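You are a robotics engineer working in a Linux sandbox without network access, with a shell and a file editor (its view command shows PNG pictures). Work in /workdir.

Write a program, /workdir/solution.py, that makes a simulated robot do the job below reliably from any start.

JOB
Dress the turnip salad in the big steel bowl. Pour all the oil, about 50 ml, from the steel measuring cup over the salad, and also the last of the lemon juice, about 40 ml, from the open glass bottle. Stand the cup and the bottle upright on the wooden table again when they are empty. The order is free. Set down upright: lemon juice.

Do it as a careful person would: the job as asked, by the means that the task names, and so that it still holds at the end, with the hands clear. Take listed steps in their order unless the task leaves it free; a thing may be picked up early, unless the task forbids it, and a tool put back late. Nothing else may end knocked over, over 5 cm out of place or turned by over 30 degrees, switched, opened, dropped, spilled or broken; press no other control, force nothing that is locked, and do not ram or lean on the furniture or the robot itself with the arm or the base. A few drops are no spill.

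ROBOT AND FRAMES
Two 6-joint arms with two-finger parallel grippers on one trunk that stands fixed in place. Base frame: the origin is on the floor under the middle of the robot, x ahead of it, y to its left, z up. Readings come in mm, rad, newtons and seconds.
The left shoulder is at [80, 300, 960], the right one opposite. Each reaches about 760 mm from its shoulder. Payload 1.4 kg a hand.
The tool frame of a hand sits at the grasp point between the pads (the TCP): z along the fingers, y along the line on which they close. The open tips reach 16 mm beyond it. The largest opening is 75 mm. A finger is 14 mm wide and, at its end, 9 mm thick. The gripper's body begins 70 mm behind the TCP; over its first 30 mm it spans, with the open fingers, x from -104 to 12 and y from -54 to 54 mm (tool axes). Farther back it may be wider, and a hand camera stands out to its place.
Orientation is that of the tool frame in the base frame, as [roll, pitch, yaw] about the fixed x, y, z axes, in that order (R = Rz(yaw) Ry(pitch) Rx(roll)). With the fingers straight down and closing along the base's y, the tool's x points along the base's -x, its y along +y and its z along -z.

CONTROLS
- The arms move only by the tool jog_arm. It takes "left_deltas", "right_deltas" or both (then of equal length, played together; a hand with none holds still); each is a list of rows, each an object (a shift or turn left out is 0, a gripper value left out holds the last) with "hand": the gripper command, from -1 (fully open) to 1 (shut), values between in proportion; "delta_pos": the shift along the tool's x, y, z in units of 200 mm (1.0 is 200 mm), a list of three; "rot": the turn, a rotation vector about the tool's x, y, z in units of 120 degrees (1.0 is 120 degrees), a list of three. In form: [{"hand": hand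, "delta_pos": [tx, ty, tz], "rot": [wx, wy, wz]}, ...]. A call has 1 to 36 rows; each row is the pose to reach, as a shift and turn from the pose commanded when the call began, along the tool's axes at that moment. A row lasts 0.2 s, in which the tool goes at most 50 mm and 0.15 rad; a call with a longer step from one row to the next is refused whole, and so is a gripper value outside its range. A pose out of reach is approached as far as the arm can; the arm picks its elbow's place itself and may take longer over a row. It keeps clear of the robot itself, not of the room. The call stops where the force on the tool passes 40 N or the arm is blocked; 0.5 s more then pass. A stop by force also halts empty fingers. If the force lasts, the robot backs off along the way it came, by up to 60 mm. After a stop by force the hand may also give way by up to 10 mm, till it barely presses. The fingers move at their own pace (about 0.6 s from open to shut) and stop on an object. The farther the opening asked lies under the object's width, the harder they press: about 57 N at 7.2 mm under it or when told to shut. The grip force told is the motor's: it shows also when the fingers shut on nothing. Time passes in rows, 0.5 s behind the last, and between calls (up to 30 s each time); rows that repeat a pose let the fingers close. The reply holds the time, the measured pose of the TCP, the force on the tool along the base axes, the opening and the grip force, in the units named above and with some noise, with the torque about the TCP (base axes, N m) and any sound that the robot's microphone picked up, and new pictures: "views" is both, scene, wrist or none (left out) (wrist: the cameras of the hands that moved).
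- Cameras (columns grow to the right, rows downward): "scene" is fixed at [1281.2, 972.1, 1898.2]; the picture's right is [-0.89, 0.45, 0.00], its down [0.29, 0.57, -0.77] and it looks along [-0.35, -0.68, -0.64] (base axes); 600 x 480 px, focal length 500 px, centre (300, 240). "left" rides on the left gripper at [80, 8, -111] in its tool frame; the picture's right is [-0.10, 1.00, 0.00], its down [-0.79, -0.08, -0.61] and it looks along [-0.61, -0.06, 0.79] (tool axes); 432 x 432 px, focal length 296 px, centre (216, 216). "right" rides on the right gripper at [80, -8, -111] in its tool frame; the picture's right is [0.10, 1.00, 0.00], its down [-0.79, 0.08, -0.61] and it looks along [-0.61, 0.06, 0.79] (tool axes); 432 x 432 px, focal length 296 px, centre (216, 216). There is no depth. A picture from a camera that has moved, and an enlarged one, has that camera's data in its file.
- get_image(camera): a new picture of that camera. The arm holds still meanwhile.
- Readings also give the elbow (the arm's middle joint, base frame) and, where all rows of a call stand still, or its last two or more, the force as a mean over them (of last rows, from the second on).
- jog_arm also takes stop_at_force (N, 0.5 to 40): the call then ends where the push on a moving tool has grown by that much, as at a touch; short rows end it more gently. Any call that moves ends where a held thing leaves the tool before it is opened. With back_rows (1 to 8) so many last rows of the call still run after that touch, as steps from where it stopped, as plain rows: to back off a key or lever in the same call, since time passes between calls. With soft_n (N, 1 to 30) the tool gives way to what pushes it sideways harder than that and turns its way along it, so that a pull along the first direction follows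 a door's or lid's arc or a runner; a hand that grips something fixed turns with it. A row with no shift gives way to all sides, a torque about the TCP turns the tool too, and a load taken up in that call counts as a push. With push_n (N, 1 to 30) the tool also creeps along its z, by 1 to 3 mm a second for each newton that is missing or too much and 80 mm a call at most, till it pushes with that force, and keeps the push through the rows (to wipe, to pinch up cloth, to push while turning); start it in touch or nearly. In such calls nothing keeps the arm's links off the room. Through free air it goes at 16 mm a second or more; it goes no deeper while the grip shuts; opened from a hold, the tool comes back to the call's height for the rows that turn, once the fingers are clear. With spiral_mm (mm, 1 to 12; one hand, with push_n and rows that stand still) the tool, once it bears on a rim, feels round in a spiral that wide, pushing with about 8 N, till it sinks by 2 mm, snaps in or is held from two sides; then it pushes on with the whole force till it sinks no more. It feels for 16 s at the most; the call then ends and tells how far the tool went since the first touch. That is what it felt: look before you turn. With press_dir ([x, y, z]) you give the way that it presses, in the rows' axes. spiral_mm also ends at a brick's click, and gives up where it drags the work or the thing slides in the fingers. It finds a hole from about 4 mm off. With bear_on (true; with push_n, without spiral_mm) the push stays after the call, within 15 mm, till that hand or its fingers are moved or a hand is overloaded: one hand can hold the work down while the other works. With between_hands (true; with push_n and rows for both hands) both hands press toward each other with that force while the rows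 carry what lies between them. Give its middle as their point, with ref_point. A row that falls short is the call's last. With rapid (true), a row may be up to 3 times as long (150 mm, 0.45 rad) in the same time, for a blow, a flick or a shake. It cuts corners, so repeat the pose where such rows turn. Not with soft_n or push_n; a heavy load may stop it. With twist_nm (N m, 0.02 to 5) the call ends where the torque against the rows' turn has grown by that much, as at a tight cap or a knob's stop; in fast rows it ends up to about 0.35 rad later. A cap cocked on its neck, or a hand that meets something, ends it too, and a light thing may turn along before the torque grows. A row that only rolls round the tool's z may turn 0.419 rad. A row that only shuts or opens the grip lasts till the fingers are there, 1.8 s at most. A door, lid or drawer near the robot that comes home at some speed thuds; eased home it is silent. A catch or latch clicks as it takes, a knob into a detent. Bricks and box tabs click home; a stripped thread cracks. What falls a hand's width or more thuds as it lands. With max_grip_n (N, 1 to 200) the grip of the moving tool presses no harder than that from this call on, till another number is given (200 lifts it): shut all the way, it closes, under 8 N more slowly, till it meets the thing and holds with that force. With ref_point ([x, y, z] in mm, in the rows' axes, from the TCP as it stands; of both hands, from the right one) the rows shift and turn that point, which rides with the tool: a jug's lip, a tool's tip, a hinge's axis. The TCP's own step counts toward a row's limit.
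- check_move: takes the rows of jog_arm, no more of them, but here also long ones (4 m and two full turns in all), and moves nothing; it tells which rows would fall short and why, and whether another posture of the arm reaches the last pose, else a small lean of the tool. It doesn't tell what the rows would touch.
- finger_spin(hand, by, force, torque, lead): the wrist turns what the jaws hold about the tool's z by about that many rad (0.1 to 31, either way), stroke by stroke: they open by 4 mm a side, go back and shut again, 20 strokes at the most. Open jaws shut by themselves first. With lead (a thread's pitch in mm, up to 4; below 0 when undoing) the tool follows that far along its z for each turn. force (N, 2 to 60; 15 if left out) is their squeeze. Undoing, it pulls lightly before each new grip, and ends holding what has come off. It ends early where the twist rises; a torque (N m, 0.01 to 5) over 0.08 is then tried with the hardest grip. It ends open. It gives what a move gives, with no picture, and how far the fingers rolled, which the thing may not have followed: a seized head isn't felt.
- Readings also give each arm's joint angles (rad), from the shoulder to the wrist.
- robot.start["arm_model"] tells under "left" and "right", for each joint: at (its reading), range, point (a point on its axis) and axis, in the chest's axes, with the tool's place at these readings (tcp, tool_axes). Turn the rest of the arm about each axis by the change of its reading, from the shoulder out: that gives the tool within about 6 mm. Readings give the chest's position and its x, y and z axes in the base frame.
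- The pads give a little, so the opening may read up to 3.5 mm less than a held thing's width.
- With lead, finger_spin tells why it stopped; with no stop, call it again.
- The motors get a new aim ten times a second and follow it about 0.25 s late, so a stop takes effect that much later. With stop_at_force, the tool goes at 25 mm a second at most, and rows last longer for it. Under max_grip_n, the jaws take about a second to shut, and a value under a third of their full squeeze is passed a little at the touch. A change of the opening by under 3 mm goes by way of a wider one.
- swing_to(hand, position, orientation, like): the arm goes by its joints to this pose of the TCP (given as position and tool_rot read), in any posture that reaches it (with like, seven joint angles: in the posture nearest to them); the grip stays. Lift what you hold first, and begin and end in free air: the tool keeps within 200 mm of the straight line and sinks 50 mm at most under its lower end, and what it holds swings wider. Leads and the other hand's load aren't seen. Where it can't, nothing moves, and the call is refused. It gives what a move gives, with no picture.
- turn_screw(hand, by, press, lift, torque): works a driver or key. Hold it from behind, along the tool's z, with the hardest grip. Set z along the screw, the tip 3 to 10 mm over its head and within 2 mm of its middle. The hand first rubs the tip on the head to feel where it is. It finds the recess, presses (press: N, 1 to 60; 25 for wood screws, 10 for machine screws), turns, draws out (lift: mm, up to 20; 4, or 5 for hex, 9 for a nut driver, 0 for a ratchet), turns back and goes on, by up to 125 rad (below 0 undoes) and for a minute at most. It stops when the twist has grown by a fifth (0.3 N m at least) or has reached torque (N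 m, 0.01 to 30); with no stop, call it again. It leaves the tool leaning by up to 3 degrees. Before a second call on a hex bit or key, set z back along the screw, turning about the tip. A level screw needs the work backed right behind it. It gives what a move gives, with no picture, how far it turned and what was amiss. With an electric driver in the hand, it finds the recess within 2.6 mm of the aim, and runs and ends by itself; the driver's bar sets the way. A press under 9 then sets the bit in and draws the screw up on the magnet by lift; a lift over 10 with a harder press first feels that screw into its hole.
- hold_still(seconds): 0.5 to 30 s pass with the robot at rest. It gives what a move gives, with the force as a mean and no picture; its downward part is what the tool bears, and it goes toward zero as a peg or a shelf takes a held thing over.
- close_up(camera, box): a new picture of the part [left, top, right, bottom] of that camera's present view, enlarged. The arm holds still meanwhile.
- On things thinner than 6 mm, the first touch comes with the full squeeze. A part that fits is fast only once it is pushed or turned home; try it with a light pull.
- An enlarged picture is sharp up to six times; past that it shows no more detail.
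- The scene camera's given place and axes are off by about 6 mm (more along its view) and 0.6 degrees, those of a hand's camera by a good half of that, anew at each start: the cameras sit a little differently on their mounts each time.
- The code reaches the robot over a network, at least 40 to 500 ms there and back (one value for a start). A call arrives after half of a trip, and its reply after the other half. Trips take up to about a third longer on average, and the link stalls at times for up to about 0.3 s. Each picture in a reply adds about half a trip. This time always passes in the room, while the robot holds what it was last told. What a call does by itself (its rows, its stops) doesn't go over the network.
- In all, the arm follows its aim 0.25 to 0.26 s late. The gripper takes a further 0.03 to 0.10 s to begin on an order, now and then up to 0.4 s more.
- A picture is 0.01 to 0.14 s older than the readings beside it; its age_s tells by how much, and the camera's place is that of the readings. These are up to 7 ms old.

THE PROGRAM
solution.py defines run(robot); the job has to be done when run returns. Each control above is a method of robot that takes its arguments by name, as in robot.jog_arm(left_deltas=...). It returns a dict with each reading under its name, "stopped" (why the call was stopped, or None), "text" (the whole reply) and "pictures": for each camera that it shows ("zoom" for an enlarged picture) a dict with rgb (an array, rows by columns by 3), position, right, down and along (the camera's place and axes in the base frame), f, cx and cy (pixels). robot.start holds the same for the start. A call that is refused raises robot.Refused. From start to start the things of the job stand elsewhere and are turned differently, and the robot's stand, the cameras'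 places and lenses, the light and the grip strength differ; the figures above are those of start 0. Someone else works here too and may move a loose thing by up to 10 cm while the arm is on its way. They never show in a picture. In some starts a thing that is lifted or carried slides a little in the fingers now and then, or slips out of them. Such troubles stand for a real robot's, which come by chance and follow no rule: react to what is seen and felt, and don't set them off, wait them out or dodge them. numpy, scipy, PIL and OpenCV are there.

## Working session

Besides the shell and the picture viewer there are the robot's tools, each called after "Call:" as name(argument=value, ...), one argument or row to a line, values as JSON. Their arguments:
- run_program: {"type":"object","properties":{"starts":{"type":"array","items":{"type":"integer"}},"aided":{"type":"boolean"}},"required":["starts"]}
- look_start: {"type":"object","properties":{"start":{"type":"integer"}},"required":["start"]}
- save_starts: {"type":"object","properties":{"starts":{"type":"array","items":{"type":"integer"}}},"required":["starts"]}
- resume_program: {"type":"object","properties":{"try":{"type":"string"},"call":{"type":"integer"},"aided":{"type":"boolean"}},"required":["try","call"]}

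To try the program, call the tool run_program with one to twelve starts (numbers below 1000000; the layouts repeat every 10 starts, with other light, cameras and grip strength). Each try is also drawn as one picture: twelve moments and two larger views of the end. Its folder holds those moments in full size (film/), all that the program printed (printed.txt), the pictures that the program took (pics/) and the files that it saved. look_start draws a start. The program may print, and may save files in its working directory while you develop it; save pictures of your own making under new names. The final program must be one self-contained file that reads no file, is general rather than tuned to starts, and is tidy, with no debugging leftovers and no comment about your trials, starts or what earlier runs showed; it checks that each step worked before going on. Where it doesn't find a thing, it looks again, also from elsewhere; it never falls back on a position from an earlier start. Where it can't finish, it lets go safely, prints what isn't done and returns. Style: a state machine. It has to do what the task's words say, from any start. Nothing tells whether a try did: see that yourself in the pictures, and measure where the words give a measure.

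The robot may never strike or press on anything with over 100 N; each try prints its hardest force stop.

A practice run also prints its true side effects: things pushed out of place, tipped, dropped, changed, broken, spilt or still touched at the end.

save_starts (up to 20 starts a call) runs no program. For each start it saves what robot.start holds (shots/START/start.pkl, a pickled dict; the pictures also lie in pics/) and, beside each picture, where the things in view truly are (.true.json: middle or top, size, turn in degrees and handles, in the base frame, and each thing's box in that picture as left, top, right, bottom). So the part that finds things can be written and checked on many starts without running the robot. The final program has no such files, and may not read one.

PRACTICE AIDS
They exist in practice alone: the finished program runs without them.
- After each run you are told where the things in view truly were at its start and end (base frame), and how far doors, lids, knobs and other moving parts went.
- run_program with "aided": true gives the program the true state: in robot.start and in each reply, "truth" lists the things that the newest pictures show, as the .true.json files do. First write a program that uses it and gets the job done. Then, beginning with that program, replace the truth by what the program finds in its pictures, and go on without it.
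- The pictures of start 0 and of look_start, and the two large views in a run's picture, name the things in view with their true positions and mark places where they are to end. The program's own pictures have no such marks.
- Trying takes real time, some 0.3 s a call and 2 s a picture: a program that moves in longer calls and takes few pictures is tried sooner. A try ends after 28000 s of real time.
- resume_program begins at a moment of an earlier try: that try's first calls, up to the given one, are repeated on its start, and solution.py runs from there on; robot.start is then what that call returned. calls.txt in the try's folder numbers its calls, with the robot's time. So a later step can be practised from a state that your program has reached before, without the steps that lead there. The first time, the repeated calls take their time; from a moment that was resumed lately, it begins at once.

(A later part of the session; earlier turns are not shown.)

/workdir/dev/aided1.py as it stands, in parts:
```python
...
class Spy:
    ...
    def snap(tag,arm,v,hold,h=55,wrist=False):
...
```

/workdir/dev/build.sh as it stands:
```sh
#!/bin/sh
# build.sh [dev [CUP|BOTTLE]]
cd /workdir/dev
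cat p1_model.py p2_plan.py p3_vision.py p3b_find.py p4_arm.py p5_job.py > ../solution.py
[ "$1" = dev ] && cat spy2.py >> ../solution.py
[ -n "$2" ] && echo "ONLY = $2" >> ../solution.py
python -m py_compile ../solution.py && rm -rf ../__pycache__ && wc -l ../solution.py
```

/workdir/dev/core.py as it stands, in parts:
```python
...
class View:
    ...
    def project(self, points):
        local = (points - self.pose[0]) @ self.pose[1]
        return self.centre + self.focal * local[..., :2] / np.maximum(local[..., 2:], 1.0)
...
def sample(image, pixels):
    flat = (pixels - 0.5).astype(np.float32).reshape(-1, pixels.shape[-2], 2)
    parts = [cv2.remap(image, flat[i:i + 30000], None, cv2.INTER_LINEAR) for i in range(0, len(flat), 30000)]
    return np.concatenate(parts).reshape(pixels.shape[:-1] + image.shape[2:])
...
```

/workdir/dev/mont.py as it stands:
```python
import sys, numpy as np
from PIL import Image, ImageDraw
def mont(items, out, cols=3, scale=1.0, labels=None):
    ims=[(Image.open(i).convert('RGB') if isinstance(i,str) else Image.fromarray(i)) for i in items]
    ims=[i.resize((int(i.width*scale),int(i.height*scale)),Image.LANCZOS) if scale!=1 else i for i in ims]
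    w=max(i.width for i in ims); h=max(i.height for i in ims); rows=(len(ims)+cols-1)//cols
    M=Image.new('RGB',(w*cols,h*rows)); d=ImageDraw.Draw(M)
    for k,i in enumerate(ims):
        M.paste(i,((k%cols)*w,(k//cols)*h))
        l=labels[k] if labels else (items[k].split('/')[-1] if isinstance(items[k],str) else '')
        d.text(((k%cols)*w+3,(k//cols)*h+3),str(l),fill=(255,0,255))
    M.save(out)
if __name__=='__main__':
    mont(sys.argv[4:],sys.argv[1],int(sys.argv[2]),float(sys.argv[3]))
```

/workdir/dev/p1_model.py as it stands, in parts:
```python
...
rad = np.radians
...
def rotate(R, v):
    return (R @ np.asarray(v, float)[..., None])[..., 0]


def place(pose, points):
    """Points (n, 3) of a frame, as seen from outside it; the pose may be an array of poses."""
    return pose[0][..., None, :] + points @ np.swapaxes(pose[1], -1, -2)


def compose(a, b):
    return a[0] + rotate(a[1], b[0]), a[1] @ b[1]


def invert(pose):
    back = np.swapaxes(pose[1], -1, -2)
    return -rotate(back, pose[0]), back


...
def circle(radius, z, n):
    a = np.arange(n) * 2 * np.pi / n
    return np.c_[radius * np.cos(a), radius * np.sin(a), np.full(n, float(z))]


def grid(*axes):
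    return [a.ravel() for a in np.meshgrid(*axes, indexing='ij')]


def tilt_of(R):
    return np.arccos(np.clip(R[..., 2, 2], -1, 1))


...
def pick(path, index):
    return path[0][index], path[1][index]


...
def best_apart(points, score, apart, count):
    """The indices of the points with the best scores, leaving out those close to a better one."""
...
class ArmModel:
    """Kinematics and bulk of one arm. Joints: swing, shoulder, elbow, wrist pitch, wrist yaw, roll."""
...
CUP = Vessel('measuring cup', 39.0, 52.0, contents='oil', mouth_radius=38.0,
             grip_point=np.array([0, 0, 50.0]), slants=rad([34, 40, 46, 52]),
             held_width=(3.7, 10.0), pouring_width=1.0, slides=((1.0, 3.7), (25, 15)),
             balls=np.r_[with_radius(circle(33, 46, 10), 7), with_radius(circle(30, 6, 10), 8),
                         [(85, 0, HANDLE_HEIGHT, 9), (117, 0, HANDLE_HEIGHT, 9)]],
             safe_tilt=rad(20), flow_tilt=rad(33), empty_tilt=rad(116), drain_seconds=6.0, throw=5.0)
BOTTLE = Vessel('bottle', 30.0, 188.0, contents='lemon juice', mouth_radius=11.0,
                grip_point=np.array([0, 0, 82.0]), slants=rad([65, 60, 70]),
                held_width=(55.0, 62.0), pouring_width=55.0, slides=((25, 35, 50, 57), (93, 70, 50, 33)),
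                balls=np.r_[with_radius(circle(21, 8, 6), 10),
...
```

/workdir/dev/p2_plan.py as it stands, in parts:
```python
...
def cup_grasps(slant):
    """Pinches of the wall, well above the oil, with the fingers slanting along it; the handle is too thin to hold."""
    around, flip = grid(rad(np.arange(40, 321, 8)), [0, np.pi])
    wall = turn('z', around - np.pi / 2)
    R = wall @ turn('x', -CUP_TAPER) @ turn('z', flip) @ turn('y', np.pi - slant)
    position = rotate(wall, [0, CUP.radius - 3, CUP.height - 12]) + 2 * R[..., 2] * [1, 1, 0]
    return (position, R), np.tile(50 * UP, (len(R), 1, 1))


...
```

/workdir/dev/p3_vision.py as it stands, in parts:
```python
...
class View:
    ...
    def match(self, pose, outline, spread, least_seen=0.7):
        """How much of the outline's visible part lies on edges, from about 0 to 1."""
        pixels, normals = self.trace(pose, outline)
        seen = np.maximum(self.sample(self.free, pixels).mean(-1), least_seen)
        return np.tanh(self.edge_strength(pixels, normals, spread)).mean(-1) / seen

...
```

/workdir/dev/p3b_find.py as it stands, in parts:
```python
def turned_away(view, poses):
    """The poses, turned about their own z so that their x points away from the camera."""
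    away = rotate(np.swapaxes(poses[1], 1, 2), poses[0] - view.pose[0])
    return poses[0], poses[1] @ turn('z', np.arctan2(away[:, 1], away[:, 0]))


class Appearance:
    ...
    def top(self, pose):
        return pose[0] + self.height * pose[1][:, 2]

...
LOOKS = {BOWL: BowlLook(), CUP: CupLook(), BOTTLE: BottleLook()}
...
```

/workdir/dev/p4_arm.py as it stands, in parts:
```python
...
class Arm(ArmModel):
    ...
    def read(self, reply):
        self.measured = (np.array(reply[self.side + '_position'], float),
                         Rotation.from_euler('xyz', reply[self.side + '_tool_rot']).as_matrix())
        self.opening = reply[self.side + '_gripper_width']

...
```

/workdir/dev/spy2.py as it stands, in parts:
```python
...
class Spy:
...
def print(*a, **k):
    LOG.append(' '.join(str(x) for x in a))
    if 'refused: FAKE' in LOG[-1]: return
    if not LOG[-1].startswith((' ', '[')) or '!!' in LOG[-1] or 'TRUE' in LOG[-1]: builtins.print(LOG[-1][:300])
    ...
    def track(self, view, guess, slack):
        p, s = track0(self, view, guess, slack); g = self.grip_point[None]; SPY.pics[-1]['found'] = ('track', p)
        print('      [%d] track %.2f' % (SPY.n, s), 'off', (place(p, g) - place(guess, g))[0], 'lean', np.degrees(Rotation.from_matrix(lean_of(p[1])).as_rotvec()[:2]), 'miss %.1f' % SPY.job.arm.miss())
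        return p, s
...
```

View /workdir/v/a.png

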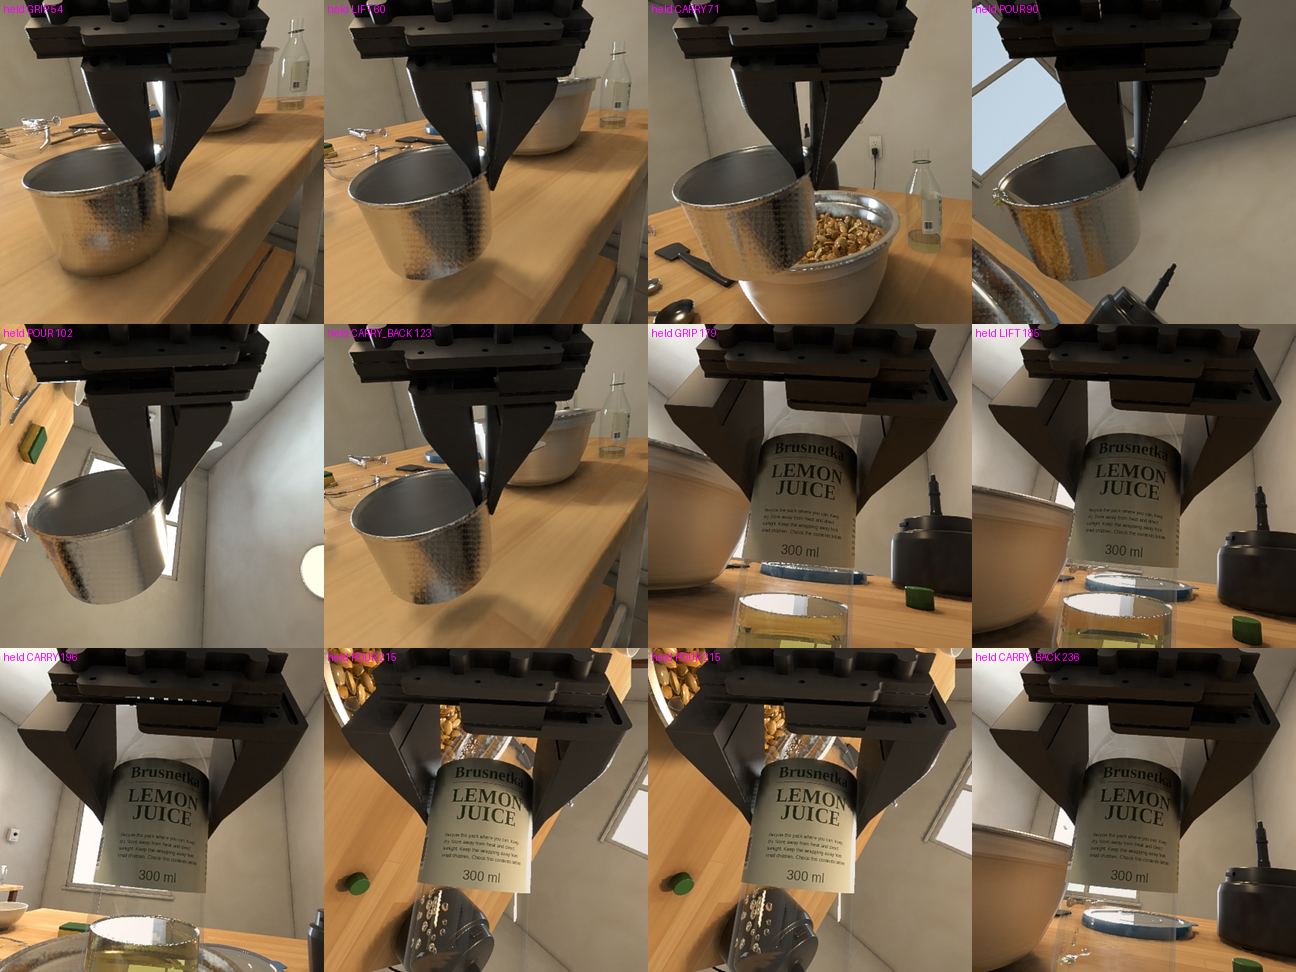

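```bash
cd /workdir/dev; ./build.sh; cat > held.py <<'E'
import sys,pickle,glob,numpy as np,cv2
sys.path.insert(0,'/workdir'); sys.dont_write_bytecode=True
from mont import mont
from solution import *
np.set_printoptions(precision=0,suppress=True,linewidth=200)
def load(pat='*'):
    for f in sorted(glob.glob(f'/workdir/dev/held_{pat}.pkl')):
        for d in pickle.load(open(f,'rb')):
            d['pic']['rgb']=cv2.imdecode(d['pic']['rgb'],1)
            if d['tag'].startswith('held'): yield d
E
cat > t_held2.py <<'E'
from held import *
look=LOOKS[CUP]; last=None; ims=[];lab=[]
for d in load(sys.argv[1] if len(sys.argv)>1 else '*'):
    if d['vessel']!='measuring cup': continue
    v=View(d['pic']); v.lean_slack=rad(15)
    nominal=compose(d['tool'],d['grasp'][1]); v.pose=compose(invert(nominal),v.pose)
    rim=look.circle; intool=place(d['grasp'][1],rim[0]); rim=pick(rim,np.abs(intool[:,1])>16)
    rs=np.random.default_rng(0); tcp=d['grasp'][0][0]
    lean=Rotation.from_rotvec(rs.normal(0,rad(8),(8000,3))).as_matrix()
    poses=tcp+rs.normal(0,5,(8000,3))+rotate(lean,-tcp),lean
    poses=pick(poses,best_apart(look.top((poses[0],np.eye(3))),v.match(poses,rim,3.0),2.0,32))
    poses=v.snap(poses,rim,10,0,50); s=v.match(poses,rim,1.0); p=pick(poses,np.argmax(s))
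    t=compose(invert(p),d['grasp'][0]); tip=t[0]+16*t[1][:,2]
    if d['tag']=='held GRIP': print('\n',d['run'][9:],'slant %.0f'%np.degrees(np.pi-tilt_of(d['grasp'][0][1])),end=': ')
    row='%s w%.1f z%.0f r%.0f t%.0f(%.2f)'%(d['tag'][5:6],d['opening'],t[0][2],np.hypot(*t[0][:2]),np.degrees(tilt_of(p[1])),s.max())
    if d['opening']!=last or d['tag']=='held GRIP':
        print(row,end=' | '); im=d['pic']['rgb'].copy()
        for q in v.project(place(p,rim[0])): cv2.circle(im,tuple(int(x) for x in q),2,(255,0,0),-1)
        ims.append(im[::-1,::-1][130:].copy()); lab.append(row)
    last=d['opening']
mont(ims[:24],'/workdir/v/a.png',6,0.5,lab)
E
time python t_held2.py
```

```text
1566 ../solution.py

 1003 slant 34: G w5.7 z49 r52 t4(0.87) | L w5.5 z50 r54 t4(0.86) | P w3.9 z42 r37 t4(0.86) | P w4.4 z41 r37 t4(0.86) | P w4.3 z41 r35 t4(0.75) | P w4.1 z42 r36 t4(0.78) | P w3.5 z42 r37 t7(0.84) | C w2.8 z46 r39 t11(0.83) | 
 294714 slant 34: G w4.7 z44 r39 t1(0.85) | L w3.3 z47 r35 t3(0.76) | 
 294714 slant 34: G w4.3 z39 r37 t3(0.87) | L w4.2 z36 r196 t15(0.88) | P w4.4 z40 r38 t6(0.76) | P w3.7 z40 r36 t10(0.80) | P w3.2 z40 r36 t9(0.84) | 
 357912 slant 34: G w5.7 z51 r54 t4(0.86) | L w4.7 z54 r49 t6(0.83) | C w4.9 z43 r36 t4(0.76) | C w4.8 z42 r34 t3(0.84) | P w3.7 z45 r35 t6(0.76) | P w3.6 z43 r34 t6(0.74) | 
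 65 slant 34: G w5.0 z54 r62 t4(0.87) | L w4.9 z40 r35 t1(0.87) | P w5.0 z64 r381 t25(0.86) | P w4.9 z44 r43 t3(0.80) | P w4.4 z55 r54 t8(0.81) | 
 823547 slant 34: G w5.6 z22 r643 t11(0.96) | C w4.9 z42 r37 t3(0.71) | C w3.9 z45 r40 t8(0.77) | P w3.6 z45 r40 t11(0.80) | P w3.7 z45 r39 t10(0.81) | P w3.2 z44 r37 t10(0.77) | 
real	0m44.356s
user	0m40.233s
sys	0m3.158s
```

View /workdir/v/a.png

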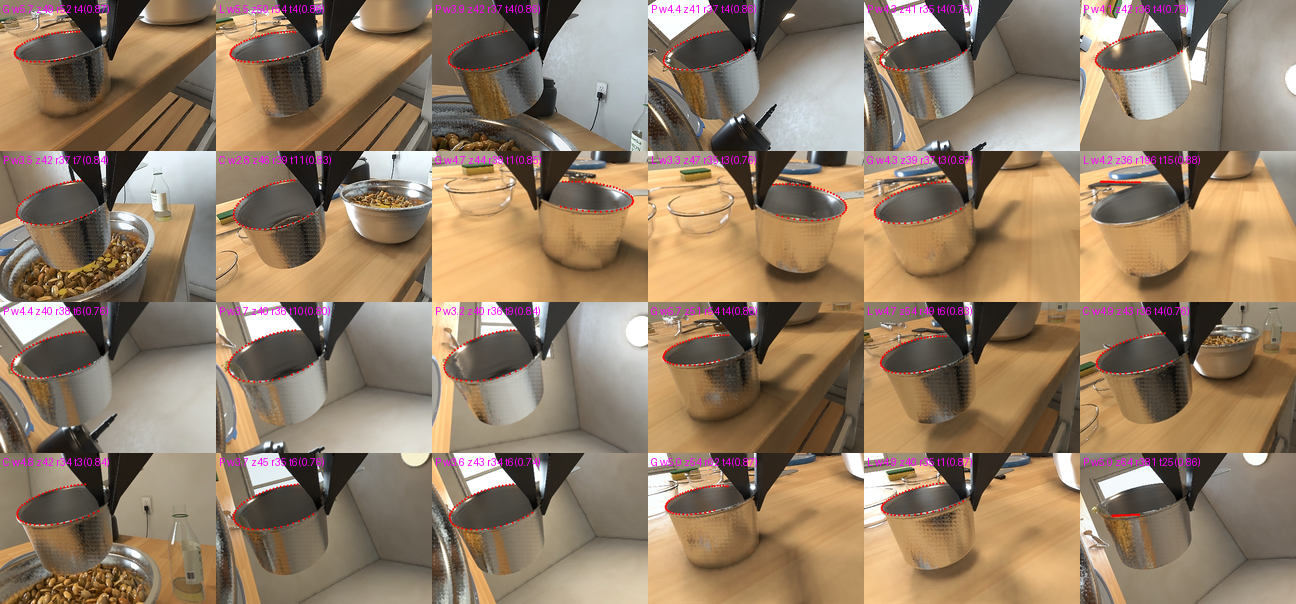

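```bash
cd /workdir; cat > solution.py <<'E'
import numpy as np, cv2
def run(robot):
    def say(r): print(r['clock'], 'w', r['left_gripper_width'], r['right_gripper_width'], 'grip', r['left_grip_force'], r['right_grip_force'], 'z', r['left_position'][2], r['right_position'][2])
    say(robot.start)
    side = 'left' if robot.start['left_gripper_width'] < 70 else 'right'
    r = robot.get_image(camera=side); say(r)
    cv2.imwrite('mine_held.png', np.ascontiguousarray(r['pictures'][side]['rgb'][::-1, ::-1, ::-1]))
E
```

```text
(no output)
```

Call:
resume_program(
  try="019_start131070",
  call=56,
)

```text
start 131070: the program crashed; ended at 60 s after 1 calls; force stops 0; side effects: measuring cup is still touched; picture: runs/022_start131070/film.png
truly, at the start (base frame, mm): measuring cup middle [642.0, 225.0, 916.0], turned -31.0 degrees; steel salad bowl middle [582.0, -75.0, 953.0], turned 85.0 degrees; prep table top [946.0, 58.0, 890.0], turned 90.0 degrees; lemon juice bottle middle [578.0, -412.0, 984.0], turned -101.0 degrees; small glass prep bowl middle [753.0, 370.0, 913.0], turned 90.0 degrees; lemon juice bottle cap middle [770.0, -330.0, 901.0], turned 90.0 degrees; small glass prep bowl middle [764.0, 473.0, 913.0], turned 130.0 degrees; measuring tablespoon middle [832.0, 163.0, 900.0], turned 38.0 degrees
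truly, at the end (base frame, mm): measuring cup middle [633.0, 228.0, 956.0], turned -23.0 degrees; steel salad bowl middle [582.0, -75.0, 953.0], turned 85.0 degrees; prep table top [946.0, 58.0, 890.0], turned 90.0 degrees; lemon juice bottle middle [578.0, -412.0, 984.0], turned -101.0 degrees; small glass prep bowl middle [753.0, 370.0, 913.0], turned 90.0 degrees; measuring tablespoon middle [832.0, 163.0, 900.0], turned 38.0 degrees; small glass prep bowl middle [849.0, 261.0, 913.0], turned 170.0 degrees; small glass prep bowl middle [764.0, 473.0, 913.0], turned 130.0 degrees; measuring teaspoon middle [959.0, 148.0, 897.0], turned 15.0 degrees; black spatula middle [928.0, 57.0, 896.0], turned 6.0 degrees; serving spoon middle [970.0, 380.0, 901.0], turned 98.0 degrees
59.9 w 5.1 75.2 grip 57.1 0.1 z 981.5 1148.9
Traceback (most recent call last):
  File "solution.py", line 6, in run
    r = robot.get_image(camera=side); say(r)
                                      ~~~^^^
  File "solution.py", line 3, in say
    def say(r): print(r['clock'], 'w', r['left_gripper_width'], r['right_gripper_width'], 'grip', r['left_grip_force'], r['right_grip_force'], 'z', r['left_position'][2], r['right_position'][2])
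                      ~^^^^^^^^^
KeyError: 'clock'
```

Call:
resume_program(
  try="019_start357912",
  call=153,
)

```text
start 357912: the program crashed; ended at 260 s after 1 calls; force stops 0; side effects: lemon juice is still touched; picture: runs/023_start357912/film.png
truly, at the start (base frame, mm): measuring cup middle [485.0, 256.0, 916.0], turned -91.0 degrees; steel salad bowl middle [618.0, -22.0, 953.0], turned 90.0 degrees; prep table top [896.0, 58.0, 890.0], turned 90.0 degrees; lemon juice bottle middle [525.0, -233.0, 984.0], turned -73.0 degrees; small glass prep bowl middle [703.0, 370.0, 913.0], turned 90.0 degrees; lemon juice bottle cap middle [720.0, -330.0, 901.0], turned 90.0 degrees; small glass prep bowl middle [714.0, 473.0, 913.0], turned 130.0 degrees
truly, at the end (base frame, mm): measuring cup middle [491.0, 260.0, 916.0], turned -84.0 degrees; steel salad bowl middle [618.0, -22.0, 953.0], turned 90.0 degrees; prep table top [896.0, 58.0, 890.0], turned 90.0 degrees; lemon juice bottle middle [482.0, -81.0, 1132.0], turned -67.0 degrees; lemon juice bottle cap middle [720.0, -330.0, 901.0], turned 90.0 degrees; measuring tablespoon middle [782.0, 163.0, 900.0], turned 38.0 degrees
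259.2 w 74.9 57.4 grip 0.1 49.6 z 1151.5 1159.2
Traceback (most recent call last):
  File "solution.py", line 6, in run
    r = robot.get_image(camera=side); say(r)
                                      ~~~^^^
  File "solution.py", line 3, in say
    def say(r): print(r['clock'], 'w', r['left_gripper_width'], r['right_gripper_width'], 'grip', r['left_grip_force'], r['right_grip_force'], 'z', r['left_position'][2], r['right_position'][2])
                      ~^^^^^^^^^
KeyError: 'clock'
```

```bash
cd /workdir/dev; ./build.sh; ls ../runs/023_start357912 ../runs/023_start357912/pics | tail -12; python - <<'E'
from held import *
from PIL import Image
ims=[];lab=[]
H=[d for d in load() if d['vessel']=='bottle']
for run in sorted({d['run'] for d in H}):
    h=[d for d in H if d['run']==run]
    for d in (h[1],h[-3]): ims.append(d['pic']['rgb'][::-1,::-1].copy()); lab.append(run[9:]+d['tag'])
for f in sorted(glob.glob('/workdir/runs/023_*/pics/*right.png'))[-1:]: ims.append(np.array(Image.open(f).convert('RGB'))[::-1,::-1].copy()); lab.append(f[-14:])
mont(ims,'/workdir/v/a.png',4,0.72,lab)
E
```

```text
1566 ../solution.py
calls.txt
film
film.png
pics
printed.txt
solution.py

../runs/023_start357912/pics:
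186_zoom.json
186_zoom.png
187_right.json
187_right.png
```

View /workdir/v/a.png

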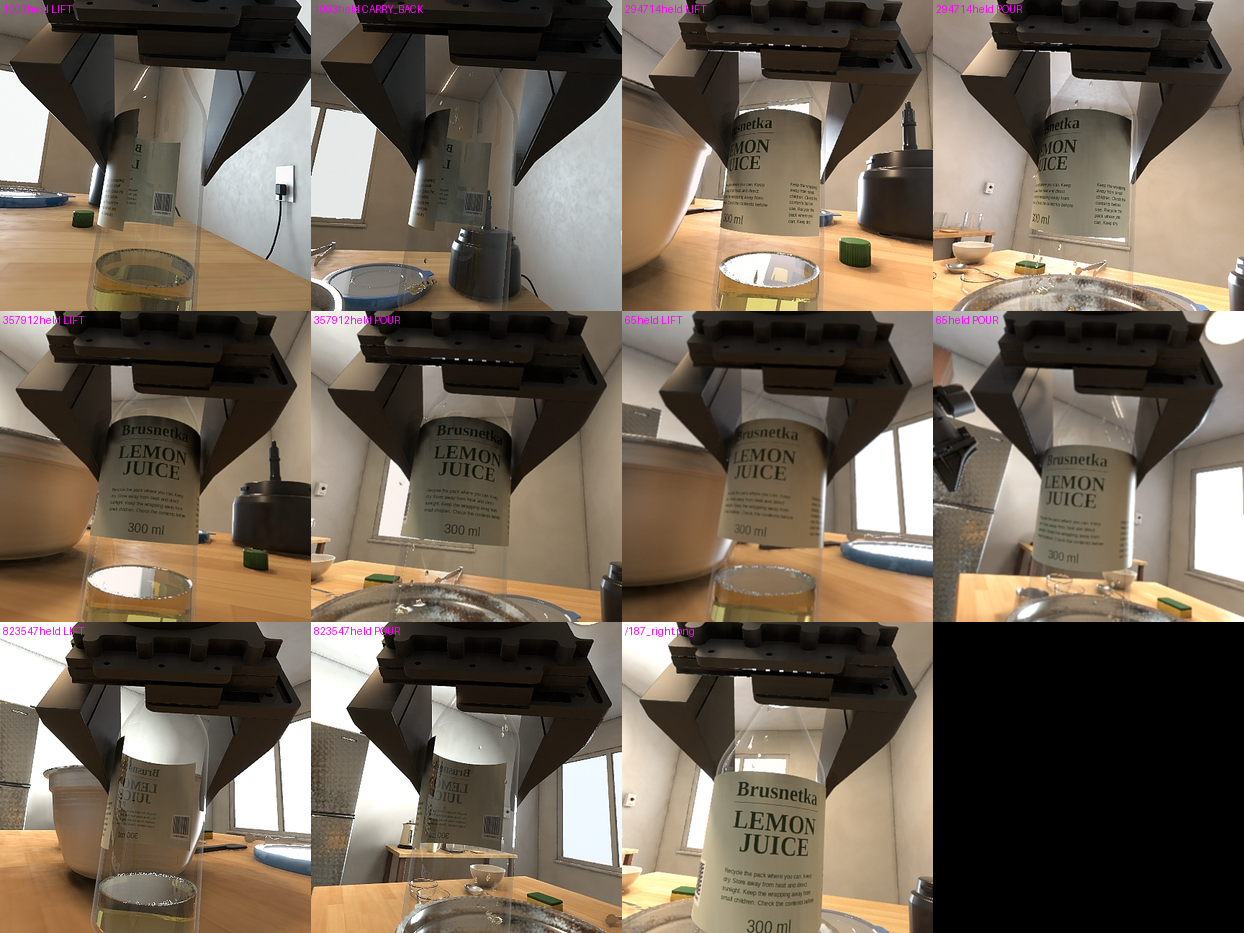

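```bash
cd /workdir/dev; cp ../runs/023_start357912/pics/187_right.* .; cat > t_held3.py <<'E'
from held import *
import json,time
from PIL import Image
look=LOOKS[BOTTLE]; ims=[];lab=[]
H=[d for d in load() if d['vessel']=='bottle']
j=json.load(open('187_right.json')); g=[d for d in H if d['run'].endswith('357912')][0]
pic=dict(g['pic']); pic.update({k:j[k] for k in ('position','right','down','along')}); pic['rgb']=np.array(Image.open('187_right.png').convert('RGB'))
cam=compose(invert(g['tool']),View(g['pic']).pose)
H.append(dict(g,pic=pic,tool=compose(View(pic).pose,invert(cam)),run='023_startfell',tag='held GRIP',skip=False))
def measure(d):
    v=View(d['pic'],ArmModel(d['side'])); v.pose=compose(invert(compose(d['tool'],d['grasp'][1])),v.pose)
    p,s=look.track(v,(-12*UP,np.eye(3)),14.0)
    return v,p,s
if __name__=='__main__':
  for d in H:
    if tilt_of(d['tool'][1]@d['grasp'][1][1])>rad(30) and 'fell' not in d['run']: continue
    t=time.time(); v,p,s=measure(d); g=place(p,look.grip_point[None])[0]-look.grip_point
    if d['tag']=='held GRIP': print('\n',d['run'][9:],end=': ')
    row='%s %.0f,%.0f,%.0f t%.0f(%.2f)'%(d['tag'][5:6]+d['tag'][11:12],*g,np.degrees(tilt_of(p[1])),s); print(row,end=' | ')
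  print(time.time()-t)
E
time python t_held3.py
```

```text
 1003: G -1,0,0 t0(0.48) | L -3,1,-1 t1(0.41) | L -3,0,0 t1(0.45) | C 1,-0,0 t1(0.41) | C -1,1,0 t0(0.42) | C -1,1,0 t1(0.42) | C -2,2,1 t1(0.43) | C -6,2,-4 t3(0.29) | P 7,-3,-17 t6(0.27) | CB -8,30,-6 t3(0.34) | CB -10,4,-5 t2(0.28) | CB -2,-1,-0 t1(0.34) | 
 294714: G -2,1,-1 t3(0.47) | L -4,1,-1 t4(0.47) | L -2,-1,-0 t2(0.52) | C -3,1,-1 t3(0.47) | C -1,1,-1 t4(0.42) | C -1,2,-1 t4(0.45) | C 0,2,-1 t7(0.43) | P -1,3,33 t7(0.36) | CB -2,-1,32 t9(0.37) | CB -4,1,-2 t4(0.36) | 
 357912: G -1,1,0 t0(0.44) | L -3,2,-1 t2(0.47) | L -1,1,-1 t2(0.50) | C -1,2,-0 t1(0.49) | C -2,2,-1 t1(0.51) | C -3,2,-1 t2(0.49) | P -3,3,19 t2(0.42) | CB -3,1,-2 t3(0.36) | CB -2,2,-2 t2(0.38) | 
 65: G -1,-1,-0 t1(0.48) | L -3,-2,0 t2(0.48) | L -1,-1,-0 t0(0.46) | C -4,-6,-3 t2(0.39) | C 4,7,-7 t3(0.36) | C 3,5,-10 t4(0.34) | P 5,9,-27 t6(0.32) | CB 3,6,-11 t5(0.30) | CB 4,5,-13 t2(0.36) | 
 823547: G 0,-5,2 t1(0.45) | L 3,4,-22 t3(0.40) | L 2,-1,0 t0(0.44) | C 3,-0,2 t0(0.47) | C 2,-0,-0 t0(0.48) | C 2,-0,0 t1(0.52) | C 11,15,-12 t1(0.31) | P -4,-7,-2 t2(0.35) | CB 7,6,8 t11(0.37) | CB 1,0,-19 t4(0.30) | 
 fell: G 14,-0,-22 t4(0.29) | 0.7724957466125488
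real	0m42.948s
user	0m39.201s
sys	0m4.249s
```

```bash
cd /workdir/dev; cat > t_held4.py <<'E'
from t_held3 import *
def hv(d):
    v=View(d['pic'],ArmModel(d['side'])); v.pose=compose(invert(compose(d['tool'],d['grasp'][1])),v.pose); return v
def shading(v,sg):
    grey=np.log(v.rgb.mean(-1)+0.05); fine=cv2.GaussianBlur(grey,(0,0),sg)-cv2.GaussianBlur(grey,(0,0),3*sg)
    return np.tanh(fine/0.04)*v.free
def slide(a,b,sg):
    away=turned_away(a,(np.zeros((1,3)),np.eye(3)[None])); away=pick(away,0)
    th,z,side=grid(rad(np.linspace(-36,36,19)),np.arange(36,112,1.0),[-1,1])
    skin=place(away,np.c_[side*30*np.cos(th),30*np.sin(th),z])
    was=a.sample(shading(a,sg),a.project(skin)[None])[0]
    s,back,nod=grid(np.arange(-20,50,1.5),[-6,-3,0,3,6],rad([-8,-4,0,4,8]))
    R=Rotation.from_rotvec(nod[:,None]*away[1][:,1]).as_matrix(); g=BOTTLE.grip_point
    poses=g+rotate(R,-g-s[:,None]*UP)+back[:,None]*away[1][:,0],R
    now=b.at(shading(b,sg),poses,skin)
    c=now@was/np.sqrt((was@was)*((now*now).sum(-1)+1))
    i=np.argmax(c); return s[i],c[i],c[np.abs(s-s[i])>8].max(),back[i],np.degrees(nod[i])
for sg in eval(sys.argv[1]):
  print('\n\nsg',sg,end='')
  for d in H:
    if tilt_of(d['tool'][1]@d['grasp'][1][1])>rad(30) and 'fell' not in d['run']: continue
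    if d['tag']=='held GRIP':
        print('\n',d['run'][9:],end=': ')
        if 'fell' not in d['run']: ref=hv(d); continue
        ref=hv(g)
    t=time.time(); r=slide(ref,hv(d),sg); print('%s %.0f %.2f/%.2f'%(d['tag'][5:6]+d['tag'][11:12],*r[:3]),end=' | ')
print(time.time()-t,r)
E
time python t_held4.py "[1.5,3]"
```

```text
sg 1.5
 1003: L -0 0.58/0.27 | L -0 0.68/0.25 | C -0 0.63/0.32 | C -0 0.34/0.17 | C -0 0.48/0.23 | C -0 0.44/0.20 | C -0 0.46/0.20 | P -0 0.38/0.16 | CB -0 0.51/0.23 | CB -0 0.63/0.28 | CB -0 0.67/0.26 | 
 294714: L -0 0.72/0.22 | L -0 0.64/0.19 | C 1 0.38/0.18 | C 1 0.43/0.21 | C 1 0.36/0.18 | C 1 0.40/0.16 | P 1 0.39/0.16 | CB 1 0.38/0.17 | CB 1 0.36/0.18 | 
 357912: L -0 0.68/0.15 | L -0 0.78/0.17 | C -0 0.74/0.15 | C 1 0.72/0.16 | C 1 0.36/0.17 | P 1 0.33/0.16 | CB 1 0.43/0.16 | CB 1 0.40/0.16 | 
 65: L -0 0.85/0.21 | L -0 0.78/0.18 | C -0 0.79/0.20 | C -0 0.78/0.19 | C -0 0.77/0.18 | P 16 0.33/0.26 | CB 10 0.38/0.28 | CB 10 0.34/0.27 | 
 823547: L -0 0.38/0.19 | L -0 0.41/0.20 | C -2 0.28/0.19 | C -0 0.26/0.19 | C -0 0.28/0.17 | C -0 0.19/0.11 | P -0 0.23/0.21 | CB 4 0.25/0.11 | CB 2 0.32/0.15 | 
 fell: G 10 0.19/0.19 | 

sg 3
 1003: L -2 0.72/0.36 | L 1 0.82/0.41 | C -2 0.64/0.42 | C -0 0.53/0.36 | C -2 0.56/0.31 | C -2 0.48/0.24 | C -2 0.54/0.29 | P -2 0.45/0.32 | CB -0 0.53/0.24 | CB -0 0.69/0.36 | CB -0 0.72/0.41 | 
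 294714: L -0 0.82/0.20 | L -2 0.73/0.23 | C -0 0.57/0.22 | C 1 0.67/0.19 | C 2 0.50/0.23 | C -0 0.53/0.15 | P 2 0.54/0.21 | CB 1 0.57/0.16 | CB -0 0.55/0.27 | 
 357912: L 1 0.84/0.35 | L 1 0.84/0.23 | C 1 0.88/0.24 | C 1 0.86/0.26 | C 1 0.64/0.32 | P 1 0.68/0.23 | CB 1 0.64/0.28 | CB 1 0.63/0.34 | 
 65: L -0 0.90/0.23 | L -0 0.89/0.27 | C -0 0.89/0.21 | C -0 0.89/0.20 | C -0 0.89/0.21 | P 18 0.63/0.41 | CB 16 0.65/0.40 | CB 16 0.69/0.42 | 
 823547: L 1 0.56/0.36 | L -0 0.58/0.41 | C -2 0.44/0.38 | C 4 0.44/0.20 | C 4 0.43/0.24 | C 6 0.27/0.20 | P -0 0.41/0.35 | CB 8 0.40/0.38 | CB 1 0.56/0.39 | 
 fell: G 7 0.27/0.25 | 0.7478439807891846 (np.float64(7.0), np.float32(0.2699807), np.float32(0.25207275), np.int64(6), np.float64(4.0))
real	1m8.474s
user	1m0.215s
sys	0m19.750s
```

```bash
cd /workdir/dev; cat t_plan.py t_rand.py | cut -c1-220
```

```text
import sys,json,time
from functools import cached_property
exec(open('/workdir/dev/p1_model.py').read()+open('/workdir/dev/p2_plan.py').read())
np.set_printoptions(precision=0,suppress=True,linewidth=200)
def table_from_truth(th):
    T={t['name']:t for t in th}
    c=T['measuring cup']; Rc=turn('z',rad(c['yaw'])); pc=np.array(c['centre'])-43.5*Rc[:,0]; pc[2]=890
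    pb=np.array(T['lemon juice bottle']['centre']); pb[2]=890
    bw=np.array(T['steel salad bowl']['centre']); bw[2]=890
    return Table(890.,{BOWL:(bw,np.eye(3)),CUP:(pc,Rc),BOTTLE:(pb,np.eye(3))})
def layout(s): return table_from_truth(json.load(open(f'/workdir/shots/{s}/pics/000_scene.true.json'))['things'])
def report(table,v,arm,tag=''):
    t=time.time(); g=plan_grasp(arm,table,v)
    if g is None: print(tag,v.name,'NO GRASP',table.standing[v][0],np.degrees(np.arctan2(table.standing[v][1][1,0],table.standing[v][1][0,0])).round(),table.bowl); return False
    at=compose(table.standing[v],g.tool); p=plan_pour(arm,table,v,g.hold,shifted(at,LIFT*UP))
    q=arm.joints(p.tip)[0]; W=lambda q:np.degrees(np.r_[q[1:4].sum(),q[4:]])
    o=compose(p.tip,g.hold); tl=np.degrees(tilt_of(o[1])); lipz=place(o,circle(v.mouth_radius,v.height,24))[...,2].min(-1)-1016
    print(tag,v.name[:6],'grasp',W(arm.joints(at)[0]),'az',np.degrees(np.arctan2(g.tool[0][1],g.tool[0][0])).round(),'lean',np.degrees(np.pi-tilt_of(g.tool[1])).round(),'gap',table.clearance(*arm.balls(at,75),skip=v).rou
    return True
if __name__=='__main__':
    for v,side in ((CUP,'left'),(BOTTLE,'right'))[:int(sys.argv[1]) if len(sys.argv)>1 else 2]:
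        for s in range(10):
            report(layout(s),v,ArmModel(side),s)
from t_plan import *
from multiprocessing import Pool
exec(open('/workdir/dev/p3_vision.py').read()+open('/workdir/dev/p3b_find.py').read())
def job(n):
    rs=np.random.RandomState(n); which=sys.argv[1]
    while True:
        t=layout(n%10); thing={'c':CUP,'b':BOTTLE,'w':BOWL}[which]
        a=rs.uniform(0,2*np.pi); d=rs.uniform(60,100)*np.array([np.cos(a),np.sin(a),0]); p,R=t.standing[thing]; t.put(thing,(p+d,R))
        c,b,w=t.standing[CUP],t.standing[BOTTLE][0],t.bowl
        if t.standing[thing][0][0]-thing.radius*0.7>425 and np.linalg.norm(b-w)>165 and np.linalg.norm(c[0]+126*c[1][:,0]-w)>125 and np.linalg.norm(c[0]-w)>170: break
    out=[]
    for v,side in ((CUP,'left'),(BOTTLE,'right')):
        if which!='w' and v is not thing: continue
        res='FAIL'
        for sd in (side,{'left':'right','right':'left'}[side]):
            arm=ArmModel(sd); g=plan_grasp(arm,t,v)
            if g is None: continue
            at=compose(t.standing[v],g.tool); res='%s%.0f'%(sd[0] if sd==side else 'OTHER',np.degrees(np.pi-tilt_of(at[1])))
            if plan_travel(arm,t,arm.rest(),shifted(at,g.approach[0])) is None: res+=' notravel'
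            ax=rs.normal(size=3)*[1,1,0]; lean=Rotation.from_rotvec(rad(6)*unit(ax)).as_matrix()
            home=(at[0],lean@at[1]); pour=plan_pour(arm,t,v,g.hold,shifted(home,LIFT*UP))
            if pour is None: res+=' nopour-leaned'
            elif plan_return(arm,t,v,g.hold,home,pick(pour.tip,0)) is None: res+=' noreturn'
            break
        out.append(res if len(res)==3 else '<%s %s: %s at %s yaw %.0f bowl %s>'%(n,v.name[:3],res,t.standing[v][0][:2],np.degrees(np.arctan2(*t.standing[v][1][1::-1,0])),t.bowl[:2]))
    return ' '.join(out)
if __name__=='__main__':
    with Pool(2) as P: print(sys.argv[1],' '.join(P.map(job,eval(sys.argv[2]))))
```

```bash
cd /workdir/dev; echo BEFORE; python t_plan.py | cut -c1-190 > o_before.txt; python - <<'E'
s=open('p1_model.py').read()
s=s.replace("slides=((1.0, 3.7), (25, 15))","slides=((1.0, 3.7), (29, 19))")
s=s.replace("grip_point=np.array([0, 0, 82.0])","grip_point=np.array([0, 0, 77.0])").replace("(93, 70, 50, 33)","(98, 75, 55, 38)")
open('p1_model.py','w').write(s)
s=open('p2_plan.py').read()
s=s.replace("CUP.height - 12]) + 2 * R","CUP.height - 16]) + 3 * R").replace("Pinches of the wall, well above the oil,","Pinches of the wall, clear of the oil,")
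open('p2_plan.py','w').write(s)
E
python t_plan.py | cut -c1-190 > o_after.txt; paste -d'\n' o_before.txt o_after.txt | cut -c1-175
```

```text
BEFORE
0 measur grasp [147.   9.  19.] az -86.0 lean 34.0 gap 92.0 own 46.0 room 0.36 | pour [128.   0.  10.] [ 60. -16. -81.] tilt [ 19. 117.] lip [85. 79. 66. 57. 49. 78.] room 0.1
0 measur grasp [147.   9.  19.] az -85.0 lean 34.0 gap 92.0 own 42.0 room 0.37 | pour [135.  -0.  10.] [ 68. -24. -92.] tilt [ 11. 116.] lip [86. 80. 66. 54. 44.] room 0.07 0.
1 measur grasp [146.   1.  -4.] az 38.0 lean 34.0 gap 204.0 own 46.0 room 0.76 | pour [142.   0. -10.] [68. 24. 92.] tilt [  4. 116.] lip [86. 74. 58. 45. 62.] room 0.29 0.29 
1 measur grasp [146.   1.  -4.] az 37.0 lean 34.0 gap 204.0 own 42.0 room 0.77 | pour [150. -16. -31.] [68. 24. 92.] tilt [  1. 116.] lip [87. 72. 53. 47.] room 0.24 0.24 38 6
2 measur grasp [152.  20.  37.] az -38.0 lean 34.0 gap 148.0 own 46.0 room 0.95 | pour [128.   8.  10.] [ 68. -24. -92.] tilt [ 19. 116.] lip [86. 78. 67. 58. 45. 58.] room 0.
2 measur grasp [152.  20.  37.] az -37.0 lean 34.0 gap 147.0 own 42.0 room 0.96 | pour [135.   0.  10.] [ 68. -24. -92.] tilt [ 11. 116.] lip [86. 80. 66. 53. 44.] room 0.06 0
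3 measur grasp [147.  11.  22.] az -38.0 lean 34.0 gap 110.0 own 46.0 room 1.04 | pour [135.  -0.  10.] [ 68. -24. -92.] tilt [ 11. 116.] lip [86. 74. 57. 44. 68.] room 0.18 0
3 measur grasp [147.  11.  22.] az -37.0 lean 34.0 gap 109.0 own 42.0 room 1.05 | pour [135.   0.  10.] [ 68. -24. -92.] tilt [ 11. 116.] lip [86. 74. 57. 44. 66.] room 0.19 0
4 measur grasp [161.  29.  60.] az -38.0 lean 34.0 gap 221.0 own 46.0 room 0.67 | pour [135.   8.  20.] [ 68. -24. -92.] tilt [ 12. 116.] lip [86. 73. 56. 44. 70.] room 0.14 0
4 measur grasp [161.  29.  60.] az -37.0 lean 34.0 gap 220.0 own 42.0 room 0.68 | pour [135.   8.  20.] [ 68. -24. -92.] tilt [ 12. 116.] lip [86. 73. 55. 44. 68.] room 0.16 0
5 measur grasp [147.  11.  21.] az -38.0 lean 34.0 gap 134.0 own 46.0 room 0.97 | pour [142.  -8.  -0.] [ 68. -24. -92.] tilt [  5. 116.] lip [86. 74. 58. 45. 62.] room 0.20 0
5 measur grasp [147.  11.  21.] az -37.0 lean 34.0 gap 134.0 own 42.0 room 0.98 | pour [143. -16. -10.] [ 68. -24. -92.] tilt [  7. 116.] lip [86. 72. 55. 44. 55.] room 0.21 0
6 measur grasp [149.  15.  29.] az -70.0 lean 34.0 gap 153.0 own 46.0 room 0.95 | pour [135.  -0.  10.] [ 68. -24. -92.] tilt [ 11. 116.] lip [86. 75. 60. 46. 58.] room 0.22 0
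6 measur grasp [149.  15.  29.] az -69.0 lean 34.0 gap 153.0 own 42.0 room 0.96 | pour [135.   0.  10.] [ 68. -24. -92.] tilt [ 11. 116.] lip [86. 75. 59. 46. 57.] room 0.18 0
7 measur grasp [147.  -8. -17.] az 38.0 lean 34.0 gap 46.0 own 46.0 room 0.73 | pour [142. -16. -31.] [68. 24. 92.] tilt [  7. 116.] lip [86. 71. 53. 47.] room 0.22 0.18 25 3.
7 measur grasp [147.  -8. -17.] az 37.0 lean 34.0 gap 45.0 own 42.0 room 0.74 | pour [142. -16. -31.] [68. 24. 92.] tilt [  7. 116.] lip [86. 72. 53. 47.] room 0.24 0.18 25 2.
8 measur grasp [151.  19.  36.] az -38.0 lean 34.0 gap 154.0 own 46.0 room 0.97 | pour [142.   0.  10.] [ 68. -24. -92.] tilt [  4. 116.] lip [86. 74. 58. 45. 62.] room 0.23 0
8 measur grasp [151.  19.  36.] az -37.0 lean 34.0 gap 153.0 own 42.0 room 0.99 | pour [142.  -0.  10.] [ 68. -24. -92.] tilt [  4. 116.] lip [86. 74. 58. 45. 61.] room 0.25 0
9 measur grasp [146.  -1.   5.] az -62.0 lean 34.0 gap 56.0 own 46.0 room 0.92 | pour [142.  -8. -10.] [ 68. -24. -92.] tilt [  5. 116.] lip [87. 72. 55. 43. 48.] room 0.23 0.
9 measur grasp [146.  -1.   5.] az -61.0 lean 34.0 gap 56.0 own 42.0 room 0.93 | pour [142.  -8. -10.] [ 68. -24. -92.] tilt [  5. 116.] lip [86. 71. 54. 44. 55.] room 0.18 0.
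0 bottle grasp [115.  -0.  -0.] az 0.0 lean 65.0 gap 140.0 own 9.0 room 1.13 | pour [128.  48.  31.] [158.  80. -81.] tilt [  1. 134.] lip [93. 75. 66.] room 0.45 0.08 38 3.7s
0 bottle grasp [115.  -0.  -0.] az 0.0 lean 65.0 gap 140.0 own 7.0 room 1.13 | pour [128.  48.  31.] [158.  80. -81.] tilt [  1. 134.] lip [92. 74. 63.] room 0.47 0.09 38 3.0s
1 bottle grasp [115.   1.   0.] az 0.0 lean 65.0 gap 41.0 own 9.0 room 1.06 | pour [120.  40.  20.] [158.  80. -81.] tilt [  2. 134.] lip [93. 75. 68.] room 0.52 0.14 30 3.6s
1 bottle grasp [115.   1.   0.] az 0.0 lean 65.0 gap 40.0 own 7.0 room 1.05 | pour [120.  40.  20.] [158.  80. -81.] tilt [  2. 134.] lip [92. 75. 65.] room 0.55 0.14 30 2.6s
2 bottle grasp [110.   3.   1.] az 0.0 lean 70.0 gap 65.0 own 17.0 room 0.79 | pour [113.  24.  10.] [ 128.   72. -112.] tilt [  1. 136.] lip [101.  77.  66.] room 0.68 0.10 2
2 bottle grasp [115.   3.   1.] az 0.0 lean 65.0 gap 67.0 own 7.0 room 0.87 | pour [120.  24.  10.] [ 135.   80. -102.] tilt [  3. 134.] lip [99. 76. 68.] room 0.53 0.13 25 6.
3 bottle grasp [115.   1.   1.] az 0.0 lean 65.0 gap 155.0 own 9.0 room 0.88 | pour [128.  48.  31.] [158.  80. -81.] tilt [  1. 134.] lip [94. 73. 63.] room 0.70 0.14 38 4.0s
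3 bottle grasp [115.   1.   1.] az 0.0 lean 65.0 gap 155.0 own 7.0 room 0.87 | pour [128.  48.  31.] [158.  80. -81.] tilt [  1. 134.] lip [92. 71. 60.] room 0.70 0.14 38 3.2s
4 bottle grasp [119. -28. -14.] az 0.0 lean 65.0 gap 15.0 own 9.0 room 1.04 | pour [113.   0.   0.] [173.  72. -81.] tilt [  2. 134.] lip [92. 65. 54.] room 0.51 0.07 29 2.9s
4 bottle grasp [134. -52. -37.] az 0.0 lean 65.0 gap 25.0 own 7.0 room 0.62 | pour [120. -40. -20.] [173. -80.  71.] tilt [  2. 137.] lip [92. 72. 56.] room 0.22 0.14 30 2.2s
5 bottle grasp [136. -54. -39.] az 0.0 lean 65.0 gap 36.0 own 9.0 room 0.60 | pour [120. -40. -20.] [173. -80.  71.] tilt [  2. 137.] lip [94. 73. 59.] room 0.19 0.12 30 2.9s
5 bottle grasp [136. -54. -39.] az 0.0 lean 65.0 gap 37.0 own 7.0 room 0.60 | pour [120. -40. -20.] [173. -80.  71.] tilt [  2. 137.] lip [92. 72. 56.] room 0.22 0.12 30 2.7s
6 bottle grasp [115.  -2.  -1.] az 0.0 lean 65.0 gap 90.0 own 9.0 room 0.67 | pour [120.  24.  10.] [ 135.   72. -112.] tilt [  3. 135.] lip [99. 73. 61.] room 0.70 0.10 26 2.
6 bottle grasp [115.  -2.  -1.] az 0.0 lean 65.0 gap 91.0 own 7.0 room 0.65 | pour [120.  24.  10.] [ 135.   72. -112.] tilt [  3. 135.] lip [97. 72. 59.] room 0.72 0.10 26 3.
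7 bottle grasp [128. -47. -30.] az 0.0 lean 65.0 gap 45.0 own 9.0 room 0.72 | pour [120. -24. -10.] [135. -72. 112.] tilt [  3. 135.] lip [99. 73. 61.] room 0.49 0.10 23 2.7s
7 bottle grasp [128. -47. -30.] az 0.0 lean 65.0 gap 46.0 own 7.0 room 0.72 | pour [120. -40. -20.] [135. -80. 102.] tilt [  2. 134.] lip [98. 71. 64.] room 0.52 0.14 23 3.8s
8 bottle grasp [115.  -3.  -1.] az 0.0 lean 65.0 gap 61.0 own 9.0 room 0.93 | pour [120.  24.  10.] [157.  80. -81.] tilt [  3. 134.] lip [94. 75. 69.] room 0.65 0.14 29 2.7s
8 bottle grasp [115.  -3.  -1.] az 0.0 lean 65.0 gap 60.0 own 7.0 room 0.92 | pour [120.  24.  10.] [157.  80. -81.] tilt [  3. 134.] lip [92. 75. 67.] room 0.68 0.14 29 3.9s
9 bottle grasp [136. -54. -39.] az 0.0 lean 65.0 gap 44.0 own 9.0 room 0.60 | pour [120. -40. -20.] [158. -80.  81.] tilt [  2. 134.] lip [93. 75. 68.] room 0.24 0.14 27 3.2s
9 bottle grasp [136. -54. -39.] az 0.0 lean 65.0 gap 45.0 own 7.0 room 0.60 | pour [120. -40. -20.] [158. -80.  81.] tilt [  2. 134.] lip [91. 75. 65.] room 0.26 0.14 27 3.0s
```

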